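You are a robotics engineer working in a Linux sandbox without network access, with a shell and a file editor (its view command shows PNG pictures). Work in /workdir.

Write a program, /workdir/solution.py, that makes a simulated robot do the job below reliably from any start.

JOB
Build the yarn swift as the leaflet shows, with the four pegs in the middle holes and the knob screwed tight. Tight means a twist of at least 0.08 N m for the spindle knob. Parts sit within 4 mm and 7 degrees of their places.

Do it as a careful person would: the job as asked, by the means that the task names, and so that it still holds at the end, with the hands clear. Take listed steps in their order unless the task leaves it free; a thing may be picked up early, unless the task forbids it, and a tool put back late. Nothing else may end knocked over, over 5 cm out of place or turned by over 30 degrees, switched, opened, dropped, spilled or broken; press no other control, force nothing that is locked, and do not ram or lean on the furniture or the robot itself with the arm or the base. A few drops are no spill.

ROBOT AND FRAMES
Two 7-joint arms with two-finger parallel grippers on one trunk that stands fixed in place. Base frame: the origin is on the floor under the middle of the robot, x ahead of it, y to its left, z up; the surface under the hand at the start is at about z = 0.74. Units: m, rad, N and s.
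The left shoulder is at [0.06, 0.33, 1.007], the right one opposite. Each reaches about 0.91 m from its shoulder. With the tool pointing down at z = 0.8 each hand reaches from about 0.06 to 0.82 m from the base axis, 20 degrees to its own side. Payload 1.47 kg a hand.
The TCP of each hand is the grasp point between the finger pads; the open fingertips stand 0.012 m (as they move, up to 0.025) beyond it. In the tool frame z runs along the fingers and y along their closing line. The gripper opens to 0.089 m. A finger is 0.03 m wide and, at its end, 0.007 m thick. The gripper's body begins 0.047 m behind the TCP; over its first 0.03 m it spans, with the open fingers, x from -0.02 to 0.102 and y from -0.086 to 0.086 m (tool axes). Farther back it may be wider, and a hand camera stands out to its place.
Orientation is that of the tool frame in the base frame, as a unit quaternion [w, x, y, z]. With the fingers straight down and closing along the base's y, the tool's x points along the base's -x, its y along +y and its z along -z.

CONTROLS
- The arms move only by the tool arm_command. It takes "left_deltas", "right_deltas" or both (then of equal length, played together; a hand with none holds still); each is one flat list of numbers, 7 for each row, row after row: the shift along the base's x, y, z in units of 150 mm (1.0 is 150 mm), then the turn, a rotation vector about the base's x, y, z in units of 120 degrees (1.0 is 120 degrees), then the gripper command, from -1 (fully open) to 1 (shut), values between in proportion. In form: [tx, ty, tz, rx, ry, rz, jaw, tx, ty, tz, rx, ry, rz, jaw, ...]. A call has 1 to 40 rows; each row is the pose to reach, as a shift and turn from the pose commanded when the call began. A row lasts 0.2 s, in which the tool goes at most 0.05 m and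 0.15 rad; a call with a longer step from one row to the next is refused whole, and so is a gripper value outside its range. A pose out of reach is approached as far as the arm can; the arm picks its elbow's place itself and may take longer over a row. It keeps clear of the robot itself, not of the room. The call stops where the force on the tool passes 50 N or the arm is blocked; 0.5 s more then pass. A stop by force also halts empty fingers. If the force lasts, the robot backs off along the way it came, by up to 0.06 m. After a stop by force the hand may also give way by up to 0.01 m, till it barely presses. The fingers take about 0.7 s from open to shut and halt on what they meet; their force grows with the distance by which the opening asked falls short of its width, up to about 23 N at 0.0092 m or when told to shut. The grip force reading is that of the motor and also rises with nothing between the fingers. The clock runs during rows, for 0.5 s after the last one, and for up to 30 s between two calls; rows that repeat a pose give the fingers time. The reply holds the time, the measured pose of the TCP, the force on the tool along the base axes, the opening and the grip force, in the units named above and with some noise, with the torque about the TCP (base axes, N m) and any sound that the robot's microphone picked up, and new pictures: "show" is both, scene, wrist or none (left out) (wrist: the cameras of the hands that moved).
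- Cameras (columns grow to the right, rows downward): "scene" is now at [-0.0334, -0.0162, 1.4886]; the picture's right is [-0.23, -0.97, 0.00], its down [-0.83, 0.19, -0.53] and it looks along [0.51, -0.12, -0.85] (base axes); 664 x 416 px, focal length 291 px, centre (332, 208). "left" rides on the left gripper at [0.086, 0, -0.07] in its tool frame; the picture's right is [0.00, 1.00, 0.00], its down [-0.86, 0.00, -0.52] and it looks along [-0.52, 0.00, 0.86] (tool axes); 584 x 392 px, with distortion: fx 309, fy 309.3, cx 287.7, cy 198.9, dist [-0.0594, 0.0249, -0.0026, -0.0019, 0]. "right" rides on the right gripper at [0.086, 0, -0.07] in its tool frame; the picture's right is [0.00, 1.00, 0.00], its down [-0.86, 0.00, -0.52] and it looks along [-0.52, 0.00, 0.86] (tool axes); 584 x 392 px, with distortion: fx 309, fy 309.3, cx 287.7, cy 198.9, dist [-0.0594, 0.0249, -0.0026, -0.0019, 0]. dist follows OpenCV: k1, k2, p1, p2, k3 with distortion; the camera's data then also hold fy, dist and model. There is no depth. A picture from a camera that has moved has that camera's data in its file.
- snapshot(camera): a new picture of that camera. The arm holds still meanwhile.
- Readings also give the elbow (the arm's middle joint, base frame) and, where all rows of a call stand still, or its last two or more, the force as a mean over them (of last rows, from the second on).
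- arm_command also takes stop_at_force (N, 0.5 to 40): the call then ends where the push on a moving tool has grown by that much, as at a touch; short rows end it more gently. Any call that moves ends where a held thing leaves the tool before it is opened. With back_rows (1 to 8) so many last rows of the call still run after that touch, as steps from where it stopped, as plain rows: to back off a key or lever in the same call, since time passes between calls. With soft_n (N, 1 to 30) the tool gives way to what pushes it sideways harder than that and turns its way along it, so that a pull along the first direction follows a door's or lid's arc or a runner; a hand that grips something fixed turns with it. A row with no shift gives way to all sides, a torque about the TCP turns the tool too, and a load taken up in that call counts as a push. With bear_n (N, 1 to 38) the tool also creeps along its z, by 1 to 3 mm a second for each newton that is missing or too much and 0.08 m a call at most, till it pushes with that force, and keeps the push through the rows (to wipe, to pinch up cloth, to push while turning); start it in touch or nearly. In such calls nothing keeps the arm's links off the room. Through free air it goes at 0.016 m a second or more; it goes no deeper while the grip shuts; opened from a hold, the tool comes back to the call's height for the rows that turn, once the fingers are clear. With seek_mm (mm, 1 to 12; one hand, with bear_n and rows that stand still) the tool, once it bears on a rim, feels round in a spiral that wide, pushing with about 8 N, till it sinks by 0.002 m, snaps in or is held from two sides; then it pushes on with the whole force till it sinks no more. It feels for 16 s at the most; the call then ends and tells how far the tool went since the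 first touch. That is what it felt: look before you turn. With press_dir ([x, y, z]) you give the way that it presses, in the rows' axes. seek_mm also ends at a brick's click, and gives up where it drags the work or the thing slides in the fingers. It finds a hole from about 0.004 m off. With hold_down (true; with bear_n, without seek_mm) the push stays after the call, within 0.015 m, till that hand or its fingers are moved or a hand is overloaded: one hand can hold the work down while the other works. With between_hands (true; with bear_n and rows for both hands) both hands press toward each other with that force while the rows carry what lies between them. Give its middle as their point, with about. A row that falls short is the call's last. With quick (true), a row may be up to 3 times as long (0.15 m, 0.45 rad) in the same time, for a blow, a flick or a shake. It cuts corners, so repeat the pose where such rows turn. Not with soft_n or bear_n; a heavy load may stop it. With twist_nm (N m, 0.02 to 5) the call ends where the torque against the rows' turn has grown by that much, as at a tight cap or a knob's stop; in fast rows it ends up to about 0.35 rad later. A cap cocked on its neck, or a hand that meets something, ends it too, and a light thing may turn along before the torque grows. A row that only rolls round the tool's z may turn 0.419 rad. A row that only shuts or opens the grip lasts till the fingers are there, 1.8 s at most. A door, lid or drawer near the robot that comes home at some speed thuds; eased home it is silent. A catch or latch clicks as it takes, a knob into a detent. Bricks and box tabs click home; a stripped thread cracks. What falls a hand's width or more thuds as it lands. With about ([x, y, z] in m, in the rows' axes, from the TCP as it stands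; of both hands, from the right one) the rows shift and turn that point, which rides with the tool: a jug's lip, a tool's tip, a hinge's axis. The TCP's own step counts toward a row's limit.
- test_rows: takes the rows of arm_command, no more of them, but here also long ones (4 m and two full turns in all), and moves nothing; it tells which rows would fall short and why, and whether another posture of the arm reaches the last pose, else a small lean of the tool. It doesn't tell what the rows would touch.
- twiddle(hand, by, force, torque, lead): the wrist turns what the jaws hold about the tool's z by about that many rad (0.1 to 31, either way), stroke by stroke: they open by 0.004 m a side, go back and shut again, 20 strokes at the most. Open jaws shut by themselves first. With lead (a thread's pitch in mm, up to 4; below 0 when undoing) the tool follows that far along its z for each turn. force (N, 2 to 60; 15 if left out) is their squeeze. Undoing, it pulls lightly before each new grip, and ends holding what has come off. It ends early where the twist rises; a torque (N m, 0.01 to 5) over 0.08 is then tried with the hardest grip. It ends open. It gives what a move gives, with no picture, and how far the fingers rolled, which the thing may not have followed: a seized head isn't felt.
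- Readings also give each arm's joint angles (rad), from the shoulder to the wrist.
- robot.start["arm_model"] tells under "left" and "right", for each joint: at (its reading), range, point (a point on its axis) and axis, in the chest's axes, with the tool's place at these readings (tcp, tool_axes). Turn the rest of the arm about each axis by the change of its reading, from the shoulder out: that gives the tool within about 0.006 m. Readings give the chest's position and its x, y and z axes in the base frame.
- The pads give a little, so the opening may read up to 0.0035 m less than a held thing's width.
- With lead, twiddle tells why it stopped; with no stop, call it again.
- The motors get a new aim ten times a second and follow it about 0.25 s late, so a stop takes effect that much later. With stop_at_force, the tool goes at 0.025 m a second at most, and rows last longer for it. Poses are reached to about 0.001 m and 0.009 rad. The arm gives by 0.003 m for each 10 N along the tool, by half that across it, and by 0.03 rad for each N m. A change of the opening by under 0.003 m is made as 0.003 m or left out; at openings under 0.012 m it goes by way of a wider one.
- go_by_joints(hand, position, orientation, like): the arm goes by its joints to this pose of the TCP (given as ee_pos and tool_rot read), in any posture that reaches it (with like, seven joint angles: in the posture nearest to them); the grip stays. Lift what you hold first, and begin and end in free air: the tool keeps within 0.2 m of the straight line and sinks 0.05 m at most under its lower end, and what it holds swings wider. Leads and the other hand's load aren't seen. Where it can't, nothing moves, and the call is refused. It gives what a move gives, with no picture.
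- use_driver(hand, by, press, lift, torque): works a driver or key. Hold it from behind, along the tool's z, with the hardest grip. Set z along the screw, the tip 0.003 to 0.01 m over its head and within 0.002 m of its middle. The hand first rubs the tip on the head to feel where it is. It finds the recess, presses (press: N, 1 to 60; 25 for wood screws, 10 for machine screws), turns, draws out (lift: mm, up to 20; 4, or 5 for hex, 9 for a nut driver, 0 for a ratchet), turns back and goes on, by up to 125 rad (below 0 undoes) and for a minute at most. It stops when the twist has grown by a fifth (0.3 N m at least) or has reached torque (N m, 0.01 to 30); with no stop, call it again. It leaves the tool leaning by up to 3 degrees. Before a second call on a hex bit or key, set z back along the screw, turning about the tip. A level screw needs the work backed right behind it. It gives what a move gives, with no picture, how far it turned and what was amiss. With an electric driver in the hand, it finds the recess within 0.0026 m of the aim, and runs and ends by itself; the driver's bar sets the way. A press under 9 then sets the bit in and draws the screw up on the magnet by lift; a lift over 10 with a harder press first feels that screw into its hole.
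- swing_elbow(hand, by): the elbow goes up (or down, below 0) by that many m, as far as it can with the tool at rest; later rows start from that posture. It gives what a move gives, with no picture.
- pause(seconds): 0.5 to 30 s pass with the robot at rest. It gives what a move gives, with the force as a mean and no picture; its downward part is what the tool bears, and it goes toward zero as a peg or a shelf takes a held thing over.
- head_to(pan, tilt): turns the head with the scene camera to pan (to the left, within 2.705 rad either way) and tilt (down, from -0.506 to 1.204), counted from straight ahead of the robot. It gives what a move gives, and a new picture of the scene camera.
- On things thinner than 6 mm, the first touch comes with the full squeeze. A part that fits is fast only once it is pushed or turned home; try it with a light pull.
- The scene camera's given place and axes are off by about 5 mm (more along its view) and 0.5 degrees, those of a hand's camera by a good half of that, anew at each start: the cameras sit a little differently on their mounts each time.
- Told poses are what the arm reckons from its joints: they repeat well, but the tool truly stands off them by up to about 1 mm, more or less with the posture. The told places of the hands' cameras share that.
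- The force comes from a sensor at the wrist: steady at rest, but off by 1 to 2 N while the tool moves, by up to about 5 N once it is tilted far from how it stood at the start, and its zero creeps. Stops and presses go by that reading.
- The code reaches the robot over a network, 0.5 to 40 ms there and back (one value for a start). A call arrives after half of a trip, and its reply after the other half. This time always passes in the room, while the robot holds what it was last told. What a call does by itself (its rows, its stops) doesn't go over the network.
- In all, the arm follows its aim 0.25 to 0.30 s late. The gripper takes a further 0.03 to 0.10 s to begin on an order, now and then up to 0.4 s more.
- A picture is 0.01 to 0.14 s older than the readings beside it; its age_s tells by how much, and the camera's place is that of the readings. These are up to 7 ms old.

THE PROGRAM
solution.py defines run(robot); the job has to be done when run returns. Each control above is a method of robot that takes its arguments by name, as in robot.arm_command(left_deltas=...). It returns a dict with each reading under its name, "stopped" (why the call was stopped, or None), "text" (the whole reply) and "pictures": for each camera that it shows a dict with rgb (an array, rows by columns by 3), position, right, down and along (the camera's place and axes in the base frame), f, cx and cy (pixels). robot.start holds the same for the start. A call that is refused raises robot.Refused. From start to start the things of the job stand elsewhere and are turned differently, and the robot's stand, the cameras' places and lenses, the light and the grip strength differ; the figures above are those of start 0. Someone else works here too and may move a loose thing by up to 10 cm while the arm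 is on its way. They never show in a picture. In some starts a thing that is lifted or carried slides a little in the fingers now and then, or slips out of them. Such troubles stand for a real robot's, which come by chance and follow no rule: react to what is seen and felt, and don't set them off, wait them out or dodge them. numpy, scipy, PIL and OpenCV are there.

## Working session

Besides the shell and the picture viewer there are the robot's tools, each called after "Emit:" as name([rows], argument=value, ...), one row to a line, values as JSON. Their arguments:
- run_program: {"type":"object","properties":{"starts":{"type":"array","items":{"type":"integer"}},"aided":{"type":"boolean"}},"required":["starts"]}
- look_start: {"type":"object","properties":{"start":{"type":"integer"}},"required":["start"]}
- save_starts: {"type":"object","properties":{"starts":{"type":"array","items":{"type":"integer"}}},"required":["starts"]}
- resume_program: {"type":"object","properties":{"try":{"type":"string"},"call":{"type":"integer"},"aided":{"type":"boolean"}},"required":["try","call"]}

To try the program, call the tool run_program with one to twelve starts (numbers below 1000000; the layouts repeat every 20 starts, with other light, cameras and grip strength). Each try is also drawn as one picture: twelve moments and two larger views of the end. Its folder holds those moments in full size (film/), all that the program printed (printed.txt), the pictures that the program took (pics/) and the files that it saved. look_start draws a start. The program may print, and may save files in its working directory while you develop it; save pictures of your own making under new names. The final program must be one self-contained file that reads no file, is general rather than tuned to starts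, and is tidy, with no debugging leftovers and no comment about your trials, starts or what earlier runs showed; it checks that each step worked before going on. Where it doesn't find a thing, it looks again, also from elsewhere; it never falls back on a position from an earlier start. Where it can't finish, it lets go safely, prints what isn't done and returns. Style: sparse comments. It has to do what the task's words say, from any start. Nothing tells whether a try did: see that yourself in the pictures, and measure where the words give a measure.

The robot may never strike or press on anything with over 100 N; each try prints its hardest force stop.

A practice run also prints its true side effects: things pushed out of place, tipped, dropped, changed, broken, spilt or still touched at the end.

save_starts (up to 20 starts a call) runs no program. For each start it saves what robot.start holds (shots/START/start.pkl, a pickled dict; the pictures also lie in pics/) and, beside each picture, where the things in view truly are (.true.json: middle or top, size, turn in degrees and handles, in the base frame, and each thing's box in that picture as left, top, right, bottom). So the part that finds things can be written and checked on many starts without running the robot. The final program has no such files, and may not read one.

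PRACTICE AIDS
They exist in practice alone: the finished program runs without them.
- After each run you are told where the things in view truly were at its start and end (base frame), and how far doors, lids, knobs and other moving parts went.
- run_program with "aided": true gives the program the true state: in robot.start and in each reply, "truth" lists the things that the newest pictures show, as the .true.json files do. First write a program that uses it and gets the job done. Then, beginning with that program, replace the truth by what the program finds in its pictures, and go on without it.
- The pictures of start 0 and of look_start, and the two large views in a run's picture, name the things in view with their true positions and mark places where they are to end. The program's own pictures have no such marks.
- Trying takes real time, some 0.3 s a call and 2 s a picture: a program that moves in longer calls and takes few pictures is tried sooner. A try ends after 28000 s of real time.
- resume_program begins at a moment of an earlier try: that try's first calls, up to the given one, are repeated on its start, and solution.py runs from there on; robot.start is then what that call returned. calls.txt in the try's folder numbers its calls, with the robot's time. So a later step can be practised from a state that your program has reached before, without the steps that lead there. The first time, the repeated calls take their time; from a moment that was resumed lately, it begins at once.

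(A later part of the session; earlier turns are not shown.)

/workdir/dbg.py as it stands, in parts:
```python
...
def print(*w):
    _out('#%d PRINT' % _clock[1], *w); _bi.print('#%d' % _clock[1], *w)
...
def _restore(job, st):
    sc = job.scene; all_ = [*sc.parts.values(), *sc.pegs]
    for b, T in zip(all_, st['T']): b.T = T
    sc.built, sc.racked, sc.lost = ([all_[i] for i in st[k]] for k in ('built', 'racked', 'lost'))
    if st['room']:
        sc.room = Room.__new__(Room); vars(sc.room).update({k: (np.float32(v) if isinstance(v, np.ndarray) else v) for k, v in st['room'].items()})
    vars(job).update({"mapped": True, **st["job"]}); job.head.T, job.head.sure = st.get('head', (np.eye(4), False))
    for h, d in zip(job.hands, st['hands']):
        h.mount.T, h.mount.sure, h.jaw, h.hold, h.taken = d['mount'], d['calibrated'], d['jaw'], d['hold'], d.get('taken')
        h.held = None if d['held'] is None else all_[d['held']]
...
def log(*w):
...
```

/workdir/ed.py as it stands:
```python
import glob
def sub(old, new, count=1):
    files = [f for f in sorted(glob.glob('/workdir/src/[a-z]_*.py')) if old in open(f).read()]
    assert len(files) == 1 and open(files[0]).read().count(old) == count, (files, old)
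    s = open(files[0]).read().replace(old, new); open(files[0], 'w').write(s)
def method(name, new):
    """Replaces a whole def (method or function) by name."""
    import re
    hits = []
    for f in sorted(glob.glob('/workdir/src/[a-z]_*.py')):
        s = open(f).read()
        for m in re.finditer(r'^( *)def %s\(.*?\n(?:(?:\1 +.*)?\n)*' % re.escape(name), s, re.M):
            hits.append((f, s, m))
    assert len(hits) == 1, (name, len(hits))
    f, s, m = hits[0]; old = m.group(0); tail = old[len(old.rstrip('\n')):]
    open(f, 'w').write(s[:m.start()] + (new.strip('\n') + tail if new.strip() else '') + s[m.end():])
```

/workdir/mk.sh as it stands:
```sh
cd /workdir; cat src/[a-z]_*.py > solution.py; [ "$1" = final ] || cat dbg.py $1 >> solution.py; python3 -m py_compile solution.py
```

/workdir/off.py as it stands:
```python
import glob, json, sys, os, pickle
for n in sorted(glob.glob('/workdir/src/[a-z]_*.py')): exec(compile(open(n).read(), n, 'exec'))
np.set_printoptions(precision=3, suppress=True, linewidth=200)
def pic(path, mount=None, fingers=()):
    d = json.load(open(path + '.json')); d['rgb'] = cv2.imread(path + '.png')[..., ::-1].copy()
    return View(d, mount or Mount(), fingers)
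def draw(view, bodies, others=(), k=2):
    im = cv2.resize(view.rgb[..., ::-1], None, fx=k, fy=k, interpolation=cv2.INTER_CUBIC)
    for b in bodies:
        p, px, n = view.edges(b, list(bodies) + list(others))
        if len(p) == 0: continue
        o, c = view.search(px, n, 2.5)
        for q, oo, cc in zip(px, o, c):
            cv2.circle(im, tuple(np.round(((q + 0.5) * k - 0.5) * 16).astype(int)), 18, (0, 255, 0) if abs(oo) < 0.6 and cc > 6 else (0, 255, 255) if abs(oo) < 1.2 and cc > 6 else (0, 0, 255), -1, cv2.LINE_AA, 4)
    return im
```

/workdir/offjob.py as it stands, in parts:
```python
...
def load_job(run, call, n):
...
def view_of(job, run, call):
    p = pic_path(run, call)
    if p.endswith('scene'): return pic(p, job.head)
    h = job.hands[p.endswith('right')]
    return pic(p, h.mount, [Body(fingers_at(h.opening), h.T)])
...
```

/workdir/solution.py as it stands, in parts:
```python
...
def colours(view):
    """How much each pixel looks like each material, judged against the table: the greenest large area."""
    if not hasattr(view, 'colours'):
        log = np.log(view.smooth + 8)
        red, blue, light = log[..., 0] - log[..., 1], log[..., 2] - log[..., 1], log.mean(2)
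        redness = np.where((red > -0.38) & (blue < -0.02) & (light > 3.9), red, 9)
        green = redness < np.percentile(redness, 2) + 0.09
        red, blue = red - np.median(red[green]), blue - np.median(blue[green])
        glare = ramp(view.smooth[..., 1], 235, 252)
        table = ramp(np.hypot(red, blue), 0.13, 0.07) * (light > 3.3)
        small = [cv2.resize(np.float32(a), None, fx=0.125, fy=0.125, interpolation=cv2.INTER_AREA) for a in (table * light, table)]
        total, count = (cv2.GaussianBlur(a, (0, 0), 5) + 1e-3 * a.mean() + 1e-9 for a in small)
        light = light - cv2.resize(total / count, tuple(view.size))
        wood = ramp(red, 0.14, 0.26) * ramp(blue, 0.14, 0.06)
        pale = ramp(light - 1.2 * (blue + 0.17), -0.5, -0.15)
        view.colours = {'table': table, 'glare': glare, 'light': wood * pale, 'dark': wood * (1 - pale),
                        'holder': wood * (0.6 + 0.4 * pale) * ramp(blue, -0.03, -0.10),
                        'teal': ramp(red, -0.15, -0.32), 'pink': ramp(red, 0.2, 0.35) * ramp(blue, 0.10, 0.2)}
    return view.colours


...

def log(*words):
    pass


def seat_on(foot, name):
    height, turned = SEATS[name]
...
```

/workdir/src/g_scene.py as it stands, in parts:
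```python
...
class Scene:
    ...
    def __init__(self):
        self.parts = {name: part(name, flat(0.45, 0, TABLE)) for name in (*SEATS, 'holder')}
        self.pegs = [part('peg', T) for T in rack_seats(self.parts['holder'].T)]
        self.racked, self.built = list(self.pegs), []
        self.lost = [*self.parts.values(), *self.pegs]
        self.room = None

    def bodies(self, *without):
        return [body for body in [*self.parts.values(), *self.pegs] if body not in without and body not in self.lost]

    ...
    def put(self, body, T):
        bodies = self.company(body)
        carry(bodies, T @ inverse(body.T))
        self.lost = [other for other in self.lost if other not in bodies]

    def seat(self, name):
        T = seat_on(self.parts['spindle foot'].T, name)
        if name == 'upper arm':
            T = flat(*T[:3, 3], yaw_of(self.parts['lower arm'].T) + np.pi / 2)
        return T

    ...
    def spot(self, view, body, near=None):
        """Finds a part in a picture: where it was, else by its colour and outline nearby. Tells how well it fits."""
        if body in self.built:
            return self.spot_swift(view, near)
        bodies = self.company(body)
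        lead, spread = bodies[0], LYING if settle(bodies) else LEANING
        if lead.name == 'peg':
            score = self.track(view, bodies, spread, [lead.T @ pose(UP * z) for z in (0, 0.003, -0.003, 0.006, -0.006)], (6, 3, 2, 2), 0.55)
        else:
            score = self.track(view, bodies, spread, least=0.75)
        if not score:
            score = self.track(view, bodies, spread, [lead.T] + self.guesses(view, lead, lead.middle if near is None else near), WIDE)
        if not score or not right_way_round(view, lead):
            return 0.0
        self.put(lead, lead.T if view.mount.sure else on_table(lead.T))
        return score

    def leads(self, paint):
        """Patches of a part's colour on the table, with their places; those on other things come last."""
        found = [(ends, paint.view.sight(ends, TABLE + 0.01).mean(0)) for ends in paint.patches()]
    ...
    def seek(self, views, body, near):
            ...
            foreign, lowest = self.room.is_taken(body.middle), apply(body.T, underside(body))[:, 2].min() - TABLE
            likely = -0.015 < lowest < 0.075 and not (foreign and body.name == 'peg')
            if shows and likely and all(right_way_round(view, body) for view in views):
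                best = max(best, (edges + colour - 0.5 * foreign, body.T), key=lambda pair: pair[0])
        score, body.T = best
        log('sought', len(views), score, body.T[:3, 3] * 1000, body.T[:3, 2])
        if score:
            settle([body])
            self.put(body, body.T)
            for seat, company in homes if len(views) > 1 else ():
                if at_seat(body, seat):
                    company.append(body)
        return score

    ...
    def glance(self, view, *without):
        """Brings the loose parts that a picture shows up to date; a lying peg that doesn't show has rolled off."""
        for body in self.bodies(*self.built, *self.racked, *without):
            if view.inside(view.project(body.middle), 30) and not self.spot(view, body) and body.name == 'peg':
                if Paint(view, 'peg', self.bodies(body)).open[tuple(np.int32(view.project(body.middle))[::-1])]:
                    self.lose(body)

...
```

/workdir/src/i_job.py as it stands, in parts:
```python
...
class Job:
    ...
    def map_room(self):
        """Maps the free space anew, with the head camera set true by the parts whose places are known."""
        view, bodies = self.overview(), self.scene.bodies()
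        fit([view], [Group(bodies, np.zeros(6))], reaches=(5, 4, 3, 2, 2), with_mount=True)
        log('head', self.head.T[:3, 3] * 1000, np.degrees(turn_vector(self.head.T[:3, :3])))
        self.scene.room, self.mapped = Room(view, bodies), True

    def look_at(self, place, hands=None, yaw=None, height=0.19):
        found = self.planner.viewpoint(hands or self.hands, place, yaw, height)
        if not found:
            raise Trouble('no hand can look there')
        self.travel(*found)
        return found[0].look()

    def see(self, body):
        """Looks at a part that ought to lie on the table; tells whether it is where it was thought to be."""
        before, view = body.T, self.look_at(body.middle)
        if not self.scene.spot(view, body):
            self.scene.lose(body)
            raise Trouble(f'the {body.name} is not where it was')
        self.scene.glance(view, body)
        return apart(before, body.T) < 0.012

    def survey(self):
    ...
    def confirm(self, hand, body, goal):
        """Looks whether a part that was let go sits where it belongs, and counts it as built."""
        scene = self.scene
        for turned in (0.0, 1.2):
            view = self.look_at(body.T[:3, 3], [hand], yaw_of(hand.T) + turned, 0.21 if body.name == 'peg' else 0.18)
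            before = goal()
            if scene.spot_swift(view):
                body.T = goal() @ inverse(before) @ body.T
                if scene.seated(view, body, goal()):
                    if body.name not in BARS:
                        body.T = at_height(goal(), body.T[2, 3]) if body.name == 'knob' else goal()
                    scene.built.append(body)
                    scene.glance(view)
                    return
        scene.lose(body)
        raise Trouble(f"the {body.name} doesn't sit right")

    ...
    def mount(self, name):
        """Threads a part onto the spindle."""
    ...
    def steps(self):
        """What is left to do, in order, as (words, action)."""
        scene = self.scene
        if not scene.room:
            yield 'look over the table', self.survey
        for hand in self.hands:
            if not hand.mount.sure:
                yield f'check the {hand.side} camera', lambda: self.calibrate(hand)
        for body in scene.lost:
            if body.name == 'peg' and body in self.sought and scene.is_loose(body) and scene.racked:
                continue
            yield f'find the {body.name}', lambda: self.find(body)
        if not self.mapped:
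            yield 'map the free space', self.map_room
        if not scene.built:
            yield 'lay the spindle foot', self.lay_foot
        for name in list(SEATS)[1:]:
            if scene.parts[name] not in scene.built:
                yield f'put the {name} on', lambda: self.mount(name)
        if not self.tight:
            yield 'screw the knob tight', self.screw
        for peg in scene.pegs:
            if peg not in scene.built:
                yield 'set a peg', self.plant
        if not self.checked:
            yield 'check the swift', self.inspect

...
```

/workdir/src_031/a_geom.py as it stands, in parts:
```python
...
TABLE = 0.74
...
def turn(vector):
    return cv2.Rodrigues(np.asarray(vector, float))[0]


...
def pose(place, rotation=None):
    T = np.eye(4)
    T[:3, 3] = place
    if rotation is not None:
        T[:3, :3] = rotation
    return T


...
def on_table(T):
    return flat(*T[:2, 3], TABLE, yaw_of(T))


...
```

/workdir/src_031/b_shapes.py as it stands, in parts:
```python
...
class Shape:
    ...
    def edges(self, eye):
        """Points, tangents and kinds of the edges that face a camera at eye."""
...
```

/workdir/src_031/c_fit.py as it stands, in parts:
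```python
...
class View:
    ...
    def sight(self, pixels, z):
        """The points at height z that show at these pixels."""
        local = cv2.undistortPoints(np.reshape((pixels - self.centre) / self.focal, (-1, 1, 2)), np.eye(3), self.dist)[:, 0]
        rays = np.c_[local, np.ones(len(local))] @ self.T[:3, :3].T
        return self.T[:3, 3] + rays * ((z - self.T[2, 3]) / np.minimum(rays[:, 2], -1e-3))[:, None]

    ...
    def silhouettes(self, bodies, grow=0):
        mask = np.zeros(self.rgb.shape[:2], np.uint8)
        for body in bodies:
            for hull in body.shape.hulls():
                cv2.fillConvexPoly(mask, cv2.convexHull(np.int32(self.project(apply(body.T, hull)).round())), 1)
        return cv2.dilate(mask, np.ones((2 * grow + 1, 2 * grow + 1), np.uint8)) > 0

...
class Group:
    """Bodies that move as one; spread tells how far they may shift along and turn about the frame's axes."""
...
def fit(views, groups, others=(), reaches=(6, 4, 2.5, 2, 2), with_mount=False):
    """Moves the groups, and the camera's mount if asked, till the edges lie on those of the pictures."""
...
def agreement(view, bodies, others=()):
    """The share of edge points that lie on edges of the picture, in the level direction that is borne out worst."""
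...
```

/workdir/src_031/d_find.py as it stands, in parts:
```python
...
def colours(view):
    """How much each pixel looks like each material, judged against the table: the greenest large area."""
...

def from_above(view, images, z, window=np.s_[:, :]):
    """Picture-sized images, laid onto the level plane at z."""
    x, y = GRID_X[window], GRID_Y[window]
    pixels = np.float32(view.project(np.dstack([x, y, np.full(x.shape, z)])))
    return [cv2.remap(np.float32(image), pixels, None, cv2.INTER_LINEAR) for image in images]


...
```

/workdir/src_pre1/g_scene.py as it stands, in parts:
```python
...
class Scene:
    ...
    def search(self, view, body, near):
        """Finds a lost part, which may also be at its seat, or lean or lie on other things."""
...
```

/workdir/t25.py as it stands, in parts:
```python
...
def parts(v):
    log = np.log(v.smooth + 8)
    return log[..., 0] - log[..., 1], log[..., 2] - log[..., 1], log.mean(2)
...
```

```bash
cd /workdir && cat > e11.py <<'E'
from ed import *
sub("""def from_above(""", """def set_true(view, bodies, reach=12):
    \"\"\"Fits a camera's mount to bodies whose poses are known: first so that they cover no bare table, then by their edges.\"\"\"
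    covered = np.float32(view.silhouettes(bodies))[reach:-reach, reach:-reach]
    bare = cv2.matchTemplate(np.float32(colours(view)['table']), covered, cv2.TM_CCORR)
    right, down = (np.array(cv2.minMaxLoc(bare)[2]) - reach) / view.focal
    view.mount.T = view.mount.T @ pose([0, 0, 0], turn([down, -right, 0]))
    fit([view], [Group(bodies, np.zeros(6))], reaches=(5, 4, 3, 2, 2), with_mount=True)


def from_above(""")
sub("""        fit([view], [Group(bodies, np.zeros(6))], reaches=(5, 4, 3, 2, 2), with_mount=True)
        log(""", """        set_true(view, bodies)
        log(""")
sub("""        self.room = None
""", """        # parts that a hand's camera has yet to look at
        self.unseen = list(self.parts.values())
        self.room = None
""")
sub("""        self.put(lead, lead.T if view.mount.sure else on_table(lead.T))
        return score
""", """        self.put(lead, lead.T if view.mount.sure else on_table(lead.T))
        if view.mount.sure:
            self.looked_at(lead)
        return score
""")
sub("""    def seat(self, name):
""", """    def looked_at(self, body):
        self.unseen = [other for other in self.unseen if other is not body]

    def seat(self, name):
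""")
sub("""            self.put(body, body.T)
            for seat, company""", """            self.put(body, body.T)
            self.looked_at(body)
            for seat, company""")
sub("""        before, view = body.T, self.look_at(body.middle)
""", """        self.scene.looked_at(body)
        before, view = body.T, self.look_at(body.middle)
""")
sub("""            scene.glance(view, body)

    def find""", """            scene.glance(view)

    def find""")
sub("""        if not self.mapped:
""", """        for body in scene.unseen:
            yield f'look at the {body.name}', lambda: self.see(body)
        if not self.mapped:
""")
E
python3 e11.py && sh mk.sh && sed -i 's/vars(job).update({"mapped": True, \*\*st\["job"\]});/sc.unseen = []; &/' dbg.py offjob.py && sh mk.sh && cat > t29.py <<'E'
from offjob import *
import re, time
for d in sorted(glob.glob('/workdir/runs/03[13]_*')):
    run = os.path.basename(d); n = int(run.split('start')[1]) % 20
    txt = open(d + '/log.txt').read()
    calls = [int(c) for c in re.findall(r'#(\d+) \d+s step map', txt)]; heads = [int(c) for c in re.findall(r'#(\d+) \d+s head', txt)]
    for c, h in zip(calls, heads):
        job = load_job(run, c, n); job.head.T = np.eye(4)
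        v = view_of(job, run, h); b = job.scene.bodies()
        fit([v], [Group(b, np.zeros(6))], reaches=(5, 4, 3, 2, 2), with_mount=True); a0 = agreement(v, b); p0 = v.sight(np.array([[332., 150]]), TABLE)[0]
        job.head.T = np.eye(4); pt = v.sight(np.array([[332., 150]]), TABLE)[0]
        set_true(v, b); p1 = v.sight(np.array([[332., 150]]), TABLE)[0]
        print(run, c, 'old %.2f new %.2f' % (a0, agreement(v, b)), (p0 - pt)[:2] * 1000, (p1 - pt)[:2] * 1000)
E
python3 t29.py
```

```text
031_start100 18 old 0.98 new 0.98 [-6.376 -6.98 ] [-6.567 -7.073]
031_start103 18 old 0.97 new 0.97 [2.18  0.858] [2.155 0.881]
031_start104 18 old 0.80 new 0.80 [-2.431 -2.262] [-2.55 -2.36]
031_start106 18 old 0.78 new 0.78 [ 2.927 -1.498] [ 2.974 -1.522]
031_start107 18 old 0.96 new 0.96 [4.693 3.229] [4.731 3.256]
031_start108 18 old 0.97 new 0.97 [ 4.852 -4.906] [ 4.847 -4.92 ]
031_start109 18 old 0.98 new 0.98 [ 1.903 -1.739] [ 1.903 -1.739]
031_start110 18 old 0.95 new 0.96 [14.18  -3.234] [14.371 -3.236]
031_start110 118 old 0.93 new 0.93 [13.575 -1.515] [13.855 -1.519]
031_start111 18 old 0.98 new 0.98 [1.301 8.149] [1.279 8.178]
031_start113 18 old 0.92 new 0.92 [0.915 0.268] [0.857 0.316]
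031_start113 60 old 0.94 new 0.94 [ 0.948 -0.318] [ 0.913 -0.271]
031_start113 154 old 0.94 new 0.94 [-0.089  0.076] [-0.089  0.076]
031_start115 27 old 0.88 new 0.88 [-4.836 -6.576] [-4.919 -6.586]
031_start115 167 old 0.86 new 0.86 [-1.989 -6.798] [-2.326 -6.959]
031_start115 215 old 0.86 new 0.86 [-2.146 -6.699] [-2.413 -6.778]
031_start115 270 old 0.86 new 0.87 [-2.034 -6.833] [-2.361 -7.   ]
031_start115 330 old 0.86 new 0.86 [-2.012 -6.765] [-2.329 -6.934]
031_start115 379 old 0.85 new 0.85 [-2.25  -6.707] [-2.515 -6.783]
031_start117 18 old 0.94 new 0.94 [-0.891 -1.531] [-0.936 -1.535]
031_start117 39 old 0.94 new 0.94 [-1.061 -1.931] [-1.108 -1.942]
031_start117 350 old 0.94 new 0.94 [-2.344 -1.742] [-2.497 -1.787]
033_start101 18 old 0.95 new 0.95 [-1.254  3.701] [-1.331  3.712]
033_start102 18 old 0.84 new 0.84 [ 1.457 -1.673] [ 1.5   -1.704]
033_start102 57 old 0.95 new 0.95 [ 1.494 -5.91 ] [ 1.532 -5.918]
033_start102 167 old 0.94 new 0.94 [ 1.394 -4.949] [ 1.426 -4.964]
033_start102 185 old 0.93 new 0.93 [ 1.333 -4.966] [ 1.37  -4.983]
033_start105 18 old 0.97 new 0.97 [-1.838 -5.131] [-1.827 -5.155]
033_start105 125 old 0.96 new 0.96 [-2.494 -4.748] [-2.546 -4.775]
033_start112 18 old 0.98 new 0.98 [5.994 2.044] [6.05  2.048]
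033_start114 18 old 0.95 new 0.94 [-4.266 -3.24 ] [-4.388 -3.274]
033_start116 18 old 0.95 new 0.95 [8.234 4.836] [8.339 4.867]
033_start118 18 old 0.50 new 0.78 [-3.085 -1.081] [  6.31  -17.509]
033_start118 47 old 0.55 new 0.95 [  4.678 -11.366] [  5.175 -18.311]
033_start119 18 old 0.93 new 0.93 [ 4.448 -8.478] [ 4.451 -8.493]
033_start123 18 old 0.97 new 0.97 [ 5.821 -2.53 ] [ 5.915 -2.544]
033_start124 18 old 0.92 new 0.92 [ 0.146 -0.595] [ 0.153 -0.647]
033_start124 300 old 0.94 new 0.94 [ 0.571 -0.781] [ 0.39  -0.761]
033_start126 18 old 0.81 new 0.77 [-8.63  -3.016] [-12.3    -7.901]
033_start135 27 old 0.97 new 0.97 [10.574 -6.038] [10.67  -6.042]
```

```bash
cd /workdir && cat > e12.py <<'E'
from ed import *
sub("""        # parts that a hand's camera has yet to look at
        self.unseen = list(self.parts.values())
        self.room = None
""", """        self.seen, self.room = set(), None
""")
sub("""            self.looked_at(lead)
""", """            self.seen.add(lead)
""")
method('looked_at', '')
sub("""            self.looked_at(body)
            for seat""", """            for seat""")
sub("""        self.scene.looked_at(body)
""", """        self.scene.seen.add(body)
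""")
sub("""        for body in scene.unseen:
            yield f'look at the {body.name}', lambda: self.see(body)
""", """        for body in scene.parts.values():
            if body not in scene.seen:
                yield f'look at the {body.name}', lambda: self.see(body)
""")
E
python3 e12.py && sed -i 's/sc.unseen = \[\];/sc.seen = set(all_);/' dbg.py offjob.py && sh mk.sh && grep -n -B3 -A3 "def seat(" src/g_scene.py; python3 - <<'E'
import re, glob
for f in sorted(glob.glob('/workdir/runs/*/log.txt')):
    L = open(f).read().split('\n')
    if any('INJECT' in l for l in L): continue
    for i, l in enumerate(L):
        if 'slipped' in l and 'PRINT' in l:
            plan = [x for x in L[:i] if ' plan ' in x][-1:]
            row = [x for x in L[max(0,i-3):i] if '!!' in x]
            after = [x for x in L[i:] if 'sought 2' in x][:1]
            print(f.split('/')[3], re.sub(r'.*: the | slipped.*', '', l), '|', re.search(r'\[.*\]', plan[0]).group(0) if plan else '', '|', re.findall(r'row \d+', ' '.join(row)), '|', after[0].split('sought 2')[1] if after else '')
E
```

```text
99-        carry(bodies, T @ inverse(body.T))
100-        self.lost = [other for other in self.lost if other not in bodies]
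101-
102:    def seat(self, name):
103-        T = seat_on(self.parts['spindle foot'].T, name)
104-        if name == 'upper arm':
105-            T = flat(*T[:3, 3], yaw_of(self.parts['lower arm'].T) + np.pi / 2)
012_start1 spindle foot | [0.59 0.02 0.77] | ['row 13'] | 
013_start13 lower arm | [0.36 0.3  0.77] | ['row 8'] | 
013_start13 upper arm | [0.34 0.36 0.77] | ['row 7'] | 
013_start19 upper arm | [0.55 0.2  0.77] | ['row 6'] | 
015_start11 upper arm | [0.46 0.27 0.77] | ['row 7'] | 
015_start19 peg | [ 0.69 -0.33  0.83] | ['row 9'] | 
017_start19 peg | [ 0.74 -0.28  0.83] | ['row 8'] | 
027_start20 peg | [ 0.52 -0.38  0.83] | [] |  1.658 [ 521.35 -376.16  746.1 ] [-0. -0.  1.]
027_start25 spindle foot | [0.39 0.02 0.77] | ['row 7'] |  1.704 [430.94   4.8  739.7 ] [ 0. -0.  1.]
031_start113 cross foot | [ 0.29 -0.13  0.77] | ['row 4'] |  1.708 [ 328.16 -135.34  739.33] [0.   0.02 1.  ]
031_start113 upper arm | [0.34 0.36 0.77] | ['row 7'] |  1.716 [376.72 365.48 740.13] [-0.  0.  1.]
031_start117 spindle foot | [ 0.56 -0.05  0.77] | ['row 5'] |  1.748 [563.55 -62.8  739.71] [-0. -0.  1.]
031_start117 peg | [ 0.79 -0.42  0.83] | ['row 18'] |  1.73 [ 671.17 -283.18  748.78] [-0.83 -0.56 -0.04]
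033_start102 spindle foot | [0.56 0.24 0.77] | ['row 7'] |  1.714 [594.23 223.38 739.72] [-0. -0.  1.]
033_start102 upper arm | [0.53 0.37 0.77] | ['row 7'] |  1.711 [564.9  365.31 739.91] [0.   0.02 1.  ]
033_start102 upper arm | [0.53 0.37 0.77] | ['row 7'] |  1.708 [564.78 365.29 740.52] [0.   0.01 1.  ]
033_start105 upper arm | [0.46 0.27 0.77] | ['row 7'] |  1.757 [499.48 271.92 739.88] [ 0.   -0.01  1.  ]
033_start124 peg | [ 0.46 -0.4   0.83] | ['row 16'] |  1.776 [ 556.14 -132.68  748.54] [ 0.13  0.99 -0.03]
```

```bash
cd /workdir && cat > strip.py <<'E'
import re, glob
s = ''.join(open(f).read() for f in sorted(glob.glob('/workdir/src/[a-z]_*.py')))
s = s.replace("def log(*words):\n    pass\n\n\n", "")
s = re.sub(r"(?m)^ +log\(.*\n", "", s)
assert not re.search(r"(?<![.\w])log\b", s), re.findall(r".*(?<![.\w])log\b.*", s)
open('/workdir/solution.py', 'w').write(s)
E
cat > mk.sh <<'E'
cd /workdir
if [ "$1" = final ]; then python3 strip.py; else cat src/[a-z]_*.py dbg.py $1 > solution.py; fi
python3 -m py_compile solution.py
E
cat > e13.py <<'E'
from ed import *
sub("""        log = np.log(view.smooth + 8)
        red, blue, light = log[..., 0] - log[..., 1], log[..., 2] - log[..., 1], log.mean(2)
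""", """        levels = np.log(view.smooth + 8)
        red, blue, light = levels[..., 0] - levels[..., 1], levels[..., 2] - levels[..., 1], levels.mean(2)
""")
E
python3 e13.py; sh mk.sh final; wc -l solution.py; awk 'length>120' solution.py | wc -l; awk 'length>120 {print FILENAME":"FNR": "$0}' src/*.py | grep -v " log(" ; cat > unused.py <<'E'
import ast, collections
src = open('/workdir/solution.py').read(); t = ast.parse(src)
loads = collections.Counter()
for n in ast.walk(t):
    if isinstance(n, ast.Name) and isinstance(n.ctx, ast.Load): loads[n.id] += 1
    if isinstance(n, ast.Attribute) and isinstance(n.ctx, ast.Load): loads[n.attr] += 1
for n in ast.walk(t):
    if isinstance(n, (ast.FunctionDef, ast.ClassDef)) and not loads[n.name] and not n.name.startswith('__'): print('unused def', n.name)
    if isinstance(n, ast.Attribute) and isinstance(n.ctx, ast.Store) and not loads[n.attr]: print('unused attr', n.attr)
    if isinstance(n, ast.alias) and not loads[n.asname or n.name]: print('unused import', n.name)
    if isinstance(n, ast.FunctionDef):
        ld = {m.id for m in ast.walk(n) if isinstance(m, ast.Name) and isinstance(m.ctx, ast.Load)}
        st = {m.id for m in ast.walk(n) if isinstance(m, ast.Name) and isinstance(m.ctx, ast.Store)} | {a.arg for a in n.args.args}
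        for v in st - ld - {'_', 'self'}: print('unused local', n.name, v)
for n in t.body:
    if isinstance(n, ast.Assign):
        for m in ast.walk(n):
            if isinstance(m, ast.Name) and isinstance(m.ctx, ast.Store) and not loads[m.id]: print('unused const', m.id)
E
python3 unused.py
```

```text
1925 solution.py
54
src/b_shapes.py:130:     'ring': Shape().turned([(0.0213, 0), (0.023, 0.0018), (0.023, 0.0182), (0.0213, RING_HEIGHT)]).hole(0, 0.0195, 0.0047),
src/c_fit.py:65:         local = cv2.undistortPoints(np.reshape((pixels - self.centre) / self.focal, (-1, 1, 2)), np.eye(3), self.dist)[:, 0]
src/d_find.py:35:         small = [cv2.resize(np.float32(a), None, fx=0.125, fy=0.125, interpolation=cv2.INTER_AREA) for a in (table * light, table)]
src/d_find.py:47:     """Fits a camera's mount to bodies whose poses are known: first so that they cover no bare table, then by their edges."""
src/d_find.py:67:     out = np.maximum(along, np.abs(y * np.cos(yaw) - x * np.sin(yaw)) - width / 2) if width else np.hypot(x, y) - length / 2
src/d_find.py:83:     inner, outer = from_above(view, [seen * (1.5 * own - 0.5), seen * (0.3 + 0.7 * table - 1.3 * own)], z + height, window)
src/d_find.py:118:             mask = cv2.morphologyEx(np.uint8(mask & (self.own > 0.5)), cv2.MORPH_OPEN, np.ones((2, 2), np.uint8), anchor=(0, 0))
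src/d_find.py:151:                 yield from (on_side(name, spot), on_side(name, spot @ flat(0, 0, 0, np.pi)), *[pose(a - half)] * (not rise))
src/d_find.py:161:     spots = [turn(UP * a)[:, 0] * r + UP * KNOB_HEIGHT * (facing > 0) for r in (0.001, 0.008) for a in np.arange(8) * np.pi / 4]
src/e_hand.py:30:     points += [(r * np.cos(a), r * np.sin(a), z) for r, z in ((0.04, -0.077), (0.052, -0.11), (0.06, -0.16), (0.07, -0.22))
src/e_hand.py:114:         return bool(self.note(self.robot.arm_command(**{self.side + '_deltas': rows.ravel().tolist()}, **options))['stopped'])
src/e_hand.py:140:         self.follow([shifted(centre, turn(UP * 8 * np.pi * t)[:, 0] * 0.0014 * np.sin(np.pi * t) - UP * (0.0005 + 0.0015 * t))
src/f_room.py:12:         return np.array([(x, y, 0) for x in np.linspace(-length / 2, length / 2, 29) for y in (-width / 2, 0, width / 2)])
src/f_room.py:60:         return np.minimum(distance_map(mask > 0), self.gaps(np.dstack([GRID_X, GRID_Y, np.full(mask.shape, TABLE + height)]), []))
src/f_room.py:84:                 gap = np.minimum(gap, np.hypot(np.maximum(out, 0), np.maximum(over, 0)) + np.minimum(np.maximum(out, over), 0))
src/g_scene.py:36:     return [holder @ pose([x * HOLDER_PITCH, y * HOLDER_PITCH, HOLDER[2] - TENON]) for x in (-0.5, 0.5) for y in (-0.5, 0.5)]
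src/g_scene.py:61:     resting = np.linalg.norm(T[:3, 2] - lead.T[:3, 2]) < max(0.03, 0.0055 / LOOKS[lead.name][1]) and abs(T[2, 3] - lead.T[2, 3]) < 0.004
src/g_scene.py:112:         return [k for k, T in enumerate(self.holes()) if all(apart(T, peg.T) > 0.01 for peg in self.pegs if peg in self.built)]
src/g_scene.py:143:         """Fits bodies that move as one, but for their joints; they keep their poses unless the picture bears a fit out."""
src/g_scene.py:174:             score = self.track(view, bodies, spread, [lead.T @ pose(UP * z) for z in (0, 0.003, -0.003, 0.006, -0.006)], (6, 3, 2, 2), 0.55)
src/g_scene.py:178:             score = self.track(view, bodies, spread, [lead.T] + self.guesses(view, lead, lead.middle if near is None else near), WIDE)
src/g_scene.py:197:         homes = [(seat, self.built) for seat in self.seats(body)] + [(seat, self.racked) for seat in self.rack_room(body)]
src/g_scene.py:202:             ranked = sorted(rests(views[-1], body.name, ends), key=lambda T: -sum(paint.likeness(T) for paint in paints))
src/g_scene.py:209:             shows = edges > 0.75 and colour > 0.25 or min(edges, colour) > 0.5 and edges + colour > 0.6 + 0.4 * len(views)
src/g_scene.py:276:             starts = [pads @ pose([0, 0, z], turn([0, swing, 0])) @ inverse(pads) @ before for swing in swings for z in (0, 0.004, 0.008)]
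src/h_plan.py:26:         return [(lean * 2, inverse(tool(0, height, tilt=-lean))) for lean in ((0.0, 0.25, 0.5) if name == 'peg' else (0.0,))]
src/h_plan.py:28:     return [(cost + 600 * lift, inverse(tool(x, 0.003 + lift + 0.015 * np.sin(tilt), yaw, tilt)) @ on_side(name, np.eye(4)))
src/h_plan.py:33:     """The poses that are the same as T for this part; of one that leans or lies, only those that keep the jaws level."""
src/h_plan.py:62:         ways = [(z, back, plumb) for back in (0.0, 0.1, 0.2) for plumb in {False, leaning} for z in np.arange(lowest, 1.11, 0.015)]
src/h_plan.py:83:             T = downward(*place[:2], TABLE + height + higher, turned) @ pose([0, 0, 0], turn([0, lean, 0])) @ pose([ahead, 0, 0])
src/h_plan.py:110:             if other.middle[2] > body.middle[2] and other.shape.hides(apply(back, points), apply(back, sky), -0.002).any():
src/h_plan.py:115:             repeats = [sum(np.abs((T - M)[:3] * [0.01, 0.01, 0.01, 1]).max() < 0.005 for M in hand.tried) for T in poses]
src/h_plan.py:122:         free = [(k, T) for k, goal in enumerate(goals) if self.is_free(body, goal, support) for T in spins(goal, body.name)]
src/h_plan.py:130:                 best = Plan(costs.min(), hand, inverse(grasp) @ body.T, grasp, k, place @ inverse(grasp @ hold) @ body.T)
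src/h_plan.py:187:         basic = (25 * np.maximum(0.025 - creep, 0) + 5 * np.maximum(0.02 - sweep, 0) + 10 * np.maximum(reach[0] - 0.58, 0)
src/h_plan.py:188:                  + 10 * np.maximum(reach[1] - 0.52, 0) + 0.3 * np.hypot(x - x[0], y - y[0]) + 0.7 * (np.arange(len(x)) > 0))
src/h_plan.py:191:             feet, arms = (np.min([gaps[body] for body in gaps if body not in aside], 0) - 0.02 for gaps in (feet_gaps, arm_gaps))
src/h_plan.py:192:             cost = basic + 40 * np.maximum(0.035 - feet, 0) + 25 * np.maximum(0.04 - arms, 0) + sum(0.8 + 0.5 * (body.name in BARS) for body in aside)
src/h_plan.py:216:         x, y, yaw = (a.ravel() for a in np.meshgrid(np.arange(0.2, 0.7, 0.02), np.arange(-0.4, 0.5, 0.02), np.arange(0, np.pi, np.pi / 12)))
src/h_plan.py:225:         cost[(gap < 0.01) | (least_along(scene.room.to_edge, x, y, yaw, length / 2) < (0.06 if lying else 0.01))] = np.inf
src/h_plan.py:230:         return [on_side(body.name, spot @ flat(0, 0, 0, a * np.pi / 4)) for spot in spots for a in range(8)] if lying else spots
src/h_plan.py:240:                 options.append((self.rate(hand, [T], body)[0] + apart(T, hand.T) + 0.5 * abs(np.sin(yaw)), T @ hand.hold))
src/h_plan.py:245:         ways = [(cost, hand, bar, hold) for hand in self.hands for bar in moved if bar.name in BARS for cost, hold in holds(bar)]
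src/h_plan.py:248:             costs += np.array([0.2 * cost + self.rate(hand, [bar.T @ inverse(hold)], bar)[0] for cost, hand, bar, hold in ways])
src/i_job.py:98:         body = min(bars, key=lambda bar: abs(np.hypot(*(bar.T[:2, 3] - hand.shoulder[:2])) - 0.4) + 0.1 * (bar.name in FEET))
src/i_job.py:107:         fit(views, [Group([body], (0.004, 0.004, 0, 0, 0, 0.03))], scene.bodies(body), (20, 16, 12, 8, 6, 4, 2.5, 2, 2), True)
src/i_job.py:148:             if scene.built and body not in scene.built and views[-1].inside(views[-1].project(scene.built[0].middle), 60):
src/i_job.py:278:         """Brings the held part to a height over its seat, seeing both in one picture; gives the tool's pose at the seat."""
src/i_job.py:368:         """Turns the knob as far as the wrist goes; the push keeps the feet from turning along. Tells whether it got stiff."""
src/i_job.py:390:         hand = min(self.hands, key=lambda hand: self.planner.rate(hand, [grasp(hand, w) for w in np.linspace(-STROKE, STROKE, 9)], knob).max()
src/i_job.py:431:         pegs = sorted((peg for peg in scene.pegs if peg not in [*scene.built, *scene.lost]), key=lambda peg: (peg in scene.racked, peg.T[0, 3]))
src/i_job.py:447:             view = self.look_at(centre[:3, 3], yaw=yaw_of(nearest_turn(centre, flat(0, 0, 0, np.pi), np.pi / 2)) + (0.3, -1.2, 1.2)[k], height=0.24)
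src/i_job.py:462:         miss = np.mean([wrap(yaw_of(scene.parts[arm].T) - yaw_of(scene.parts[foot].T), np.pi) for arm, foot in zip(ARMS, FEET)])
src/i_job.py:466:                        [scene.built[0].T @ flat(0, 0, 0, -miss * t) @ inverse(scene.built[0].T) for t in np.arange(1, 13) / 12])
unused def run
unused attr force
```

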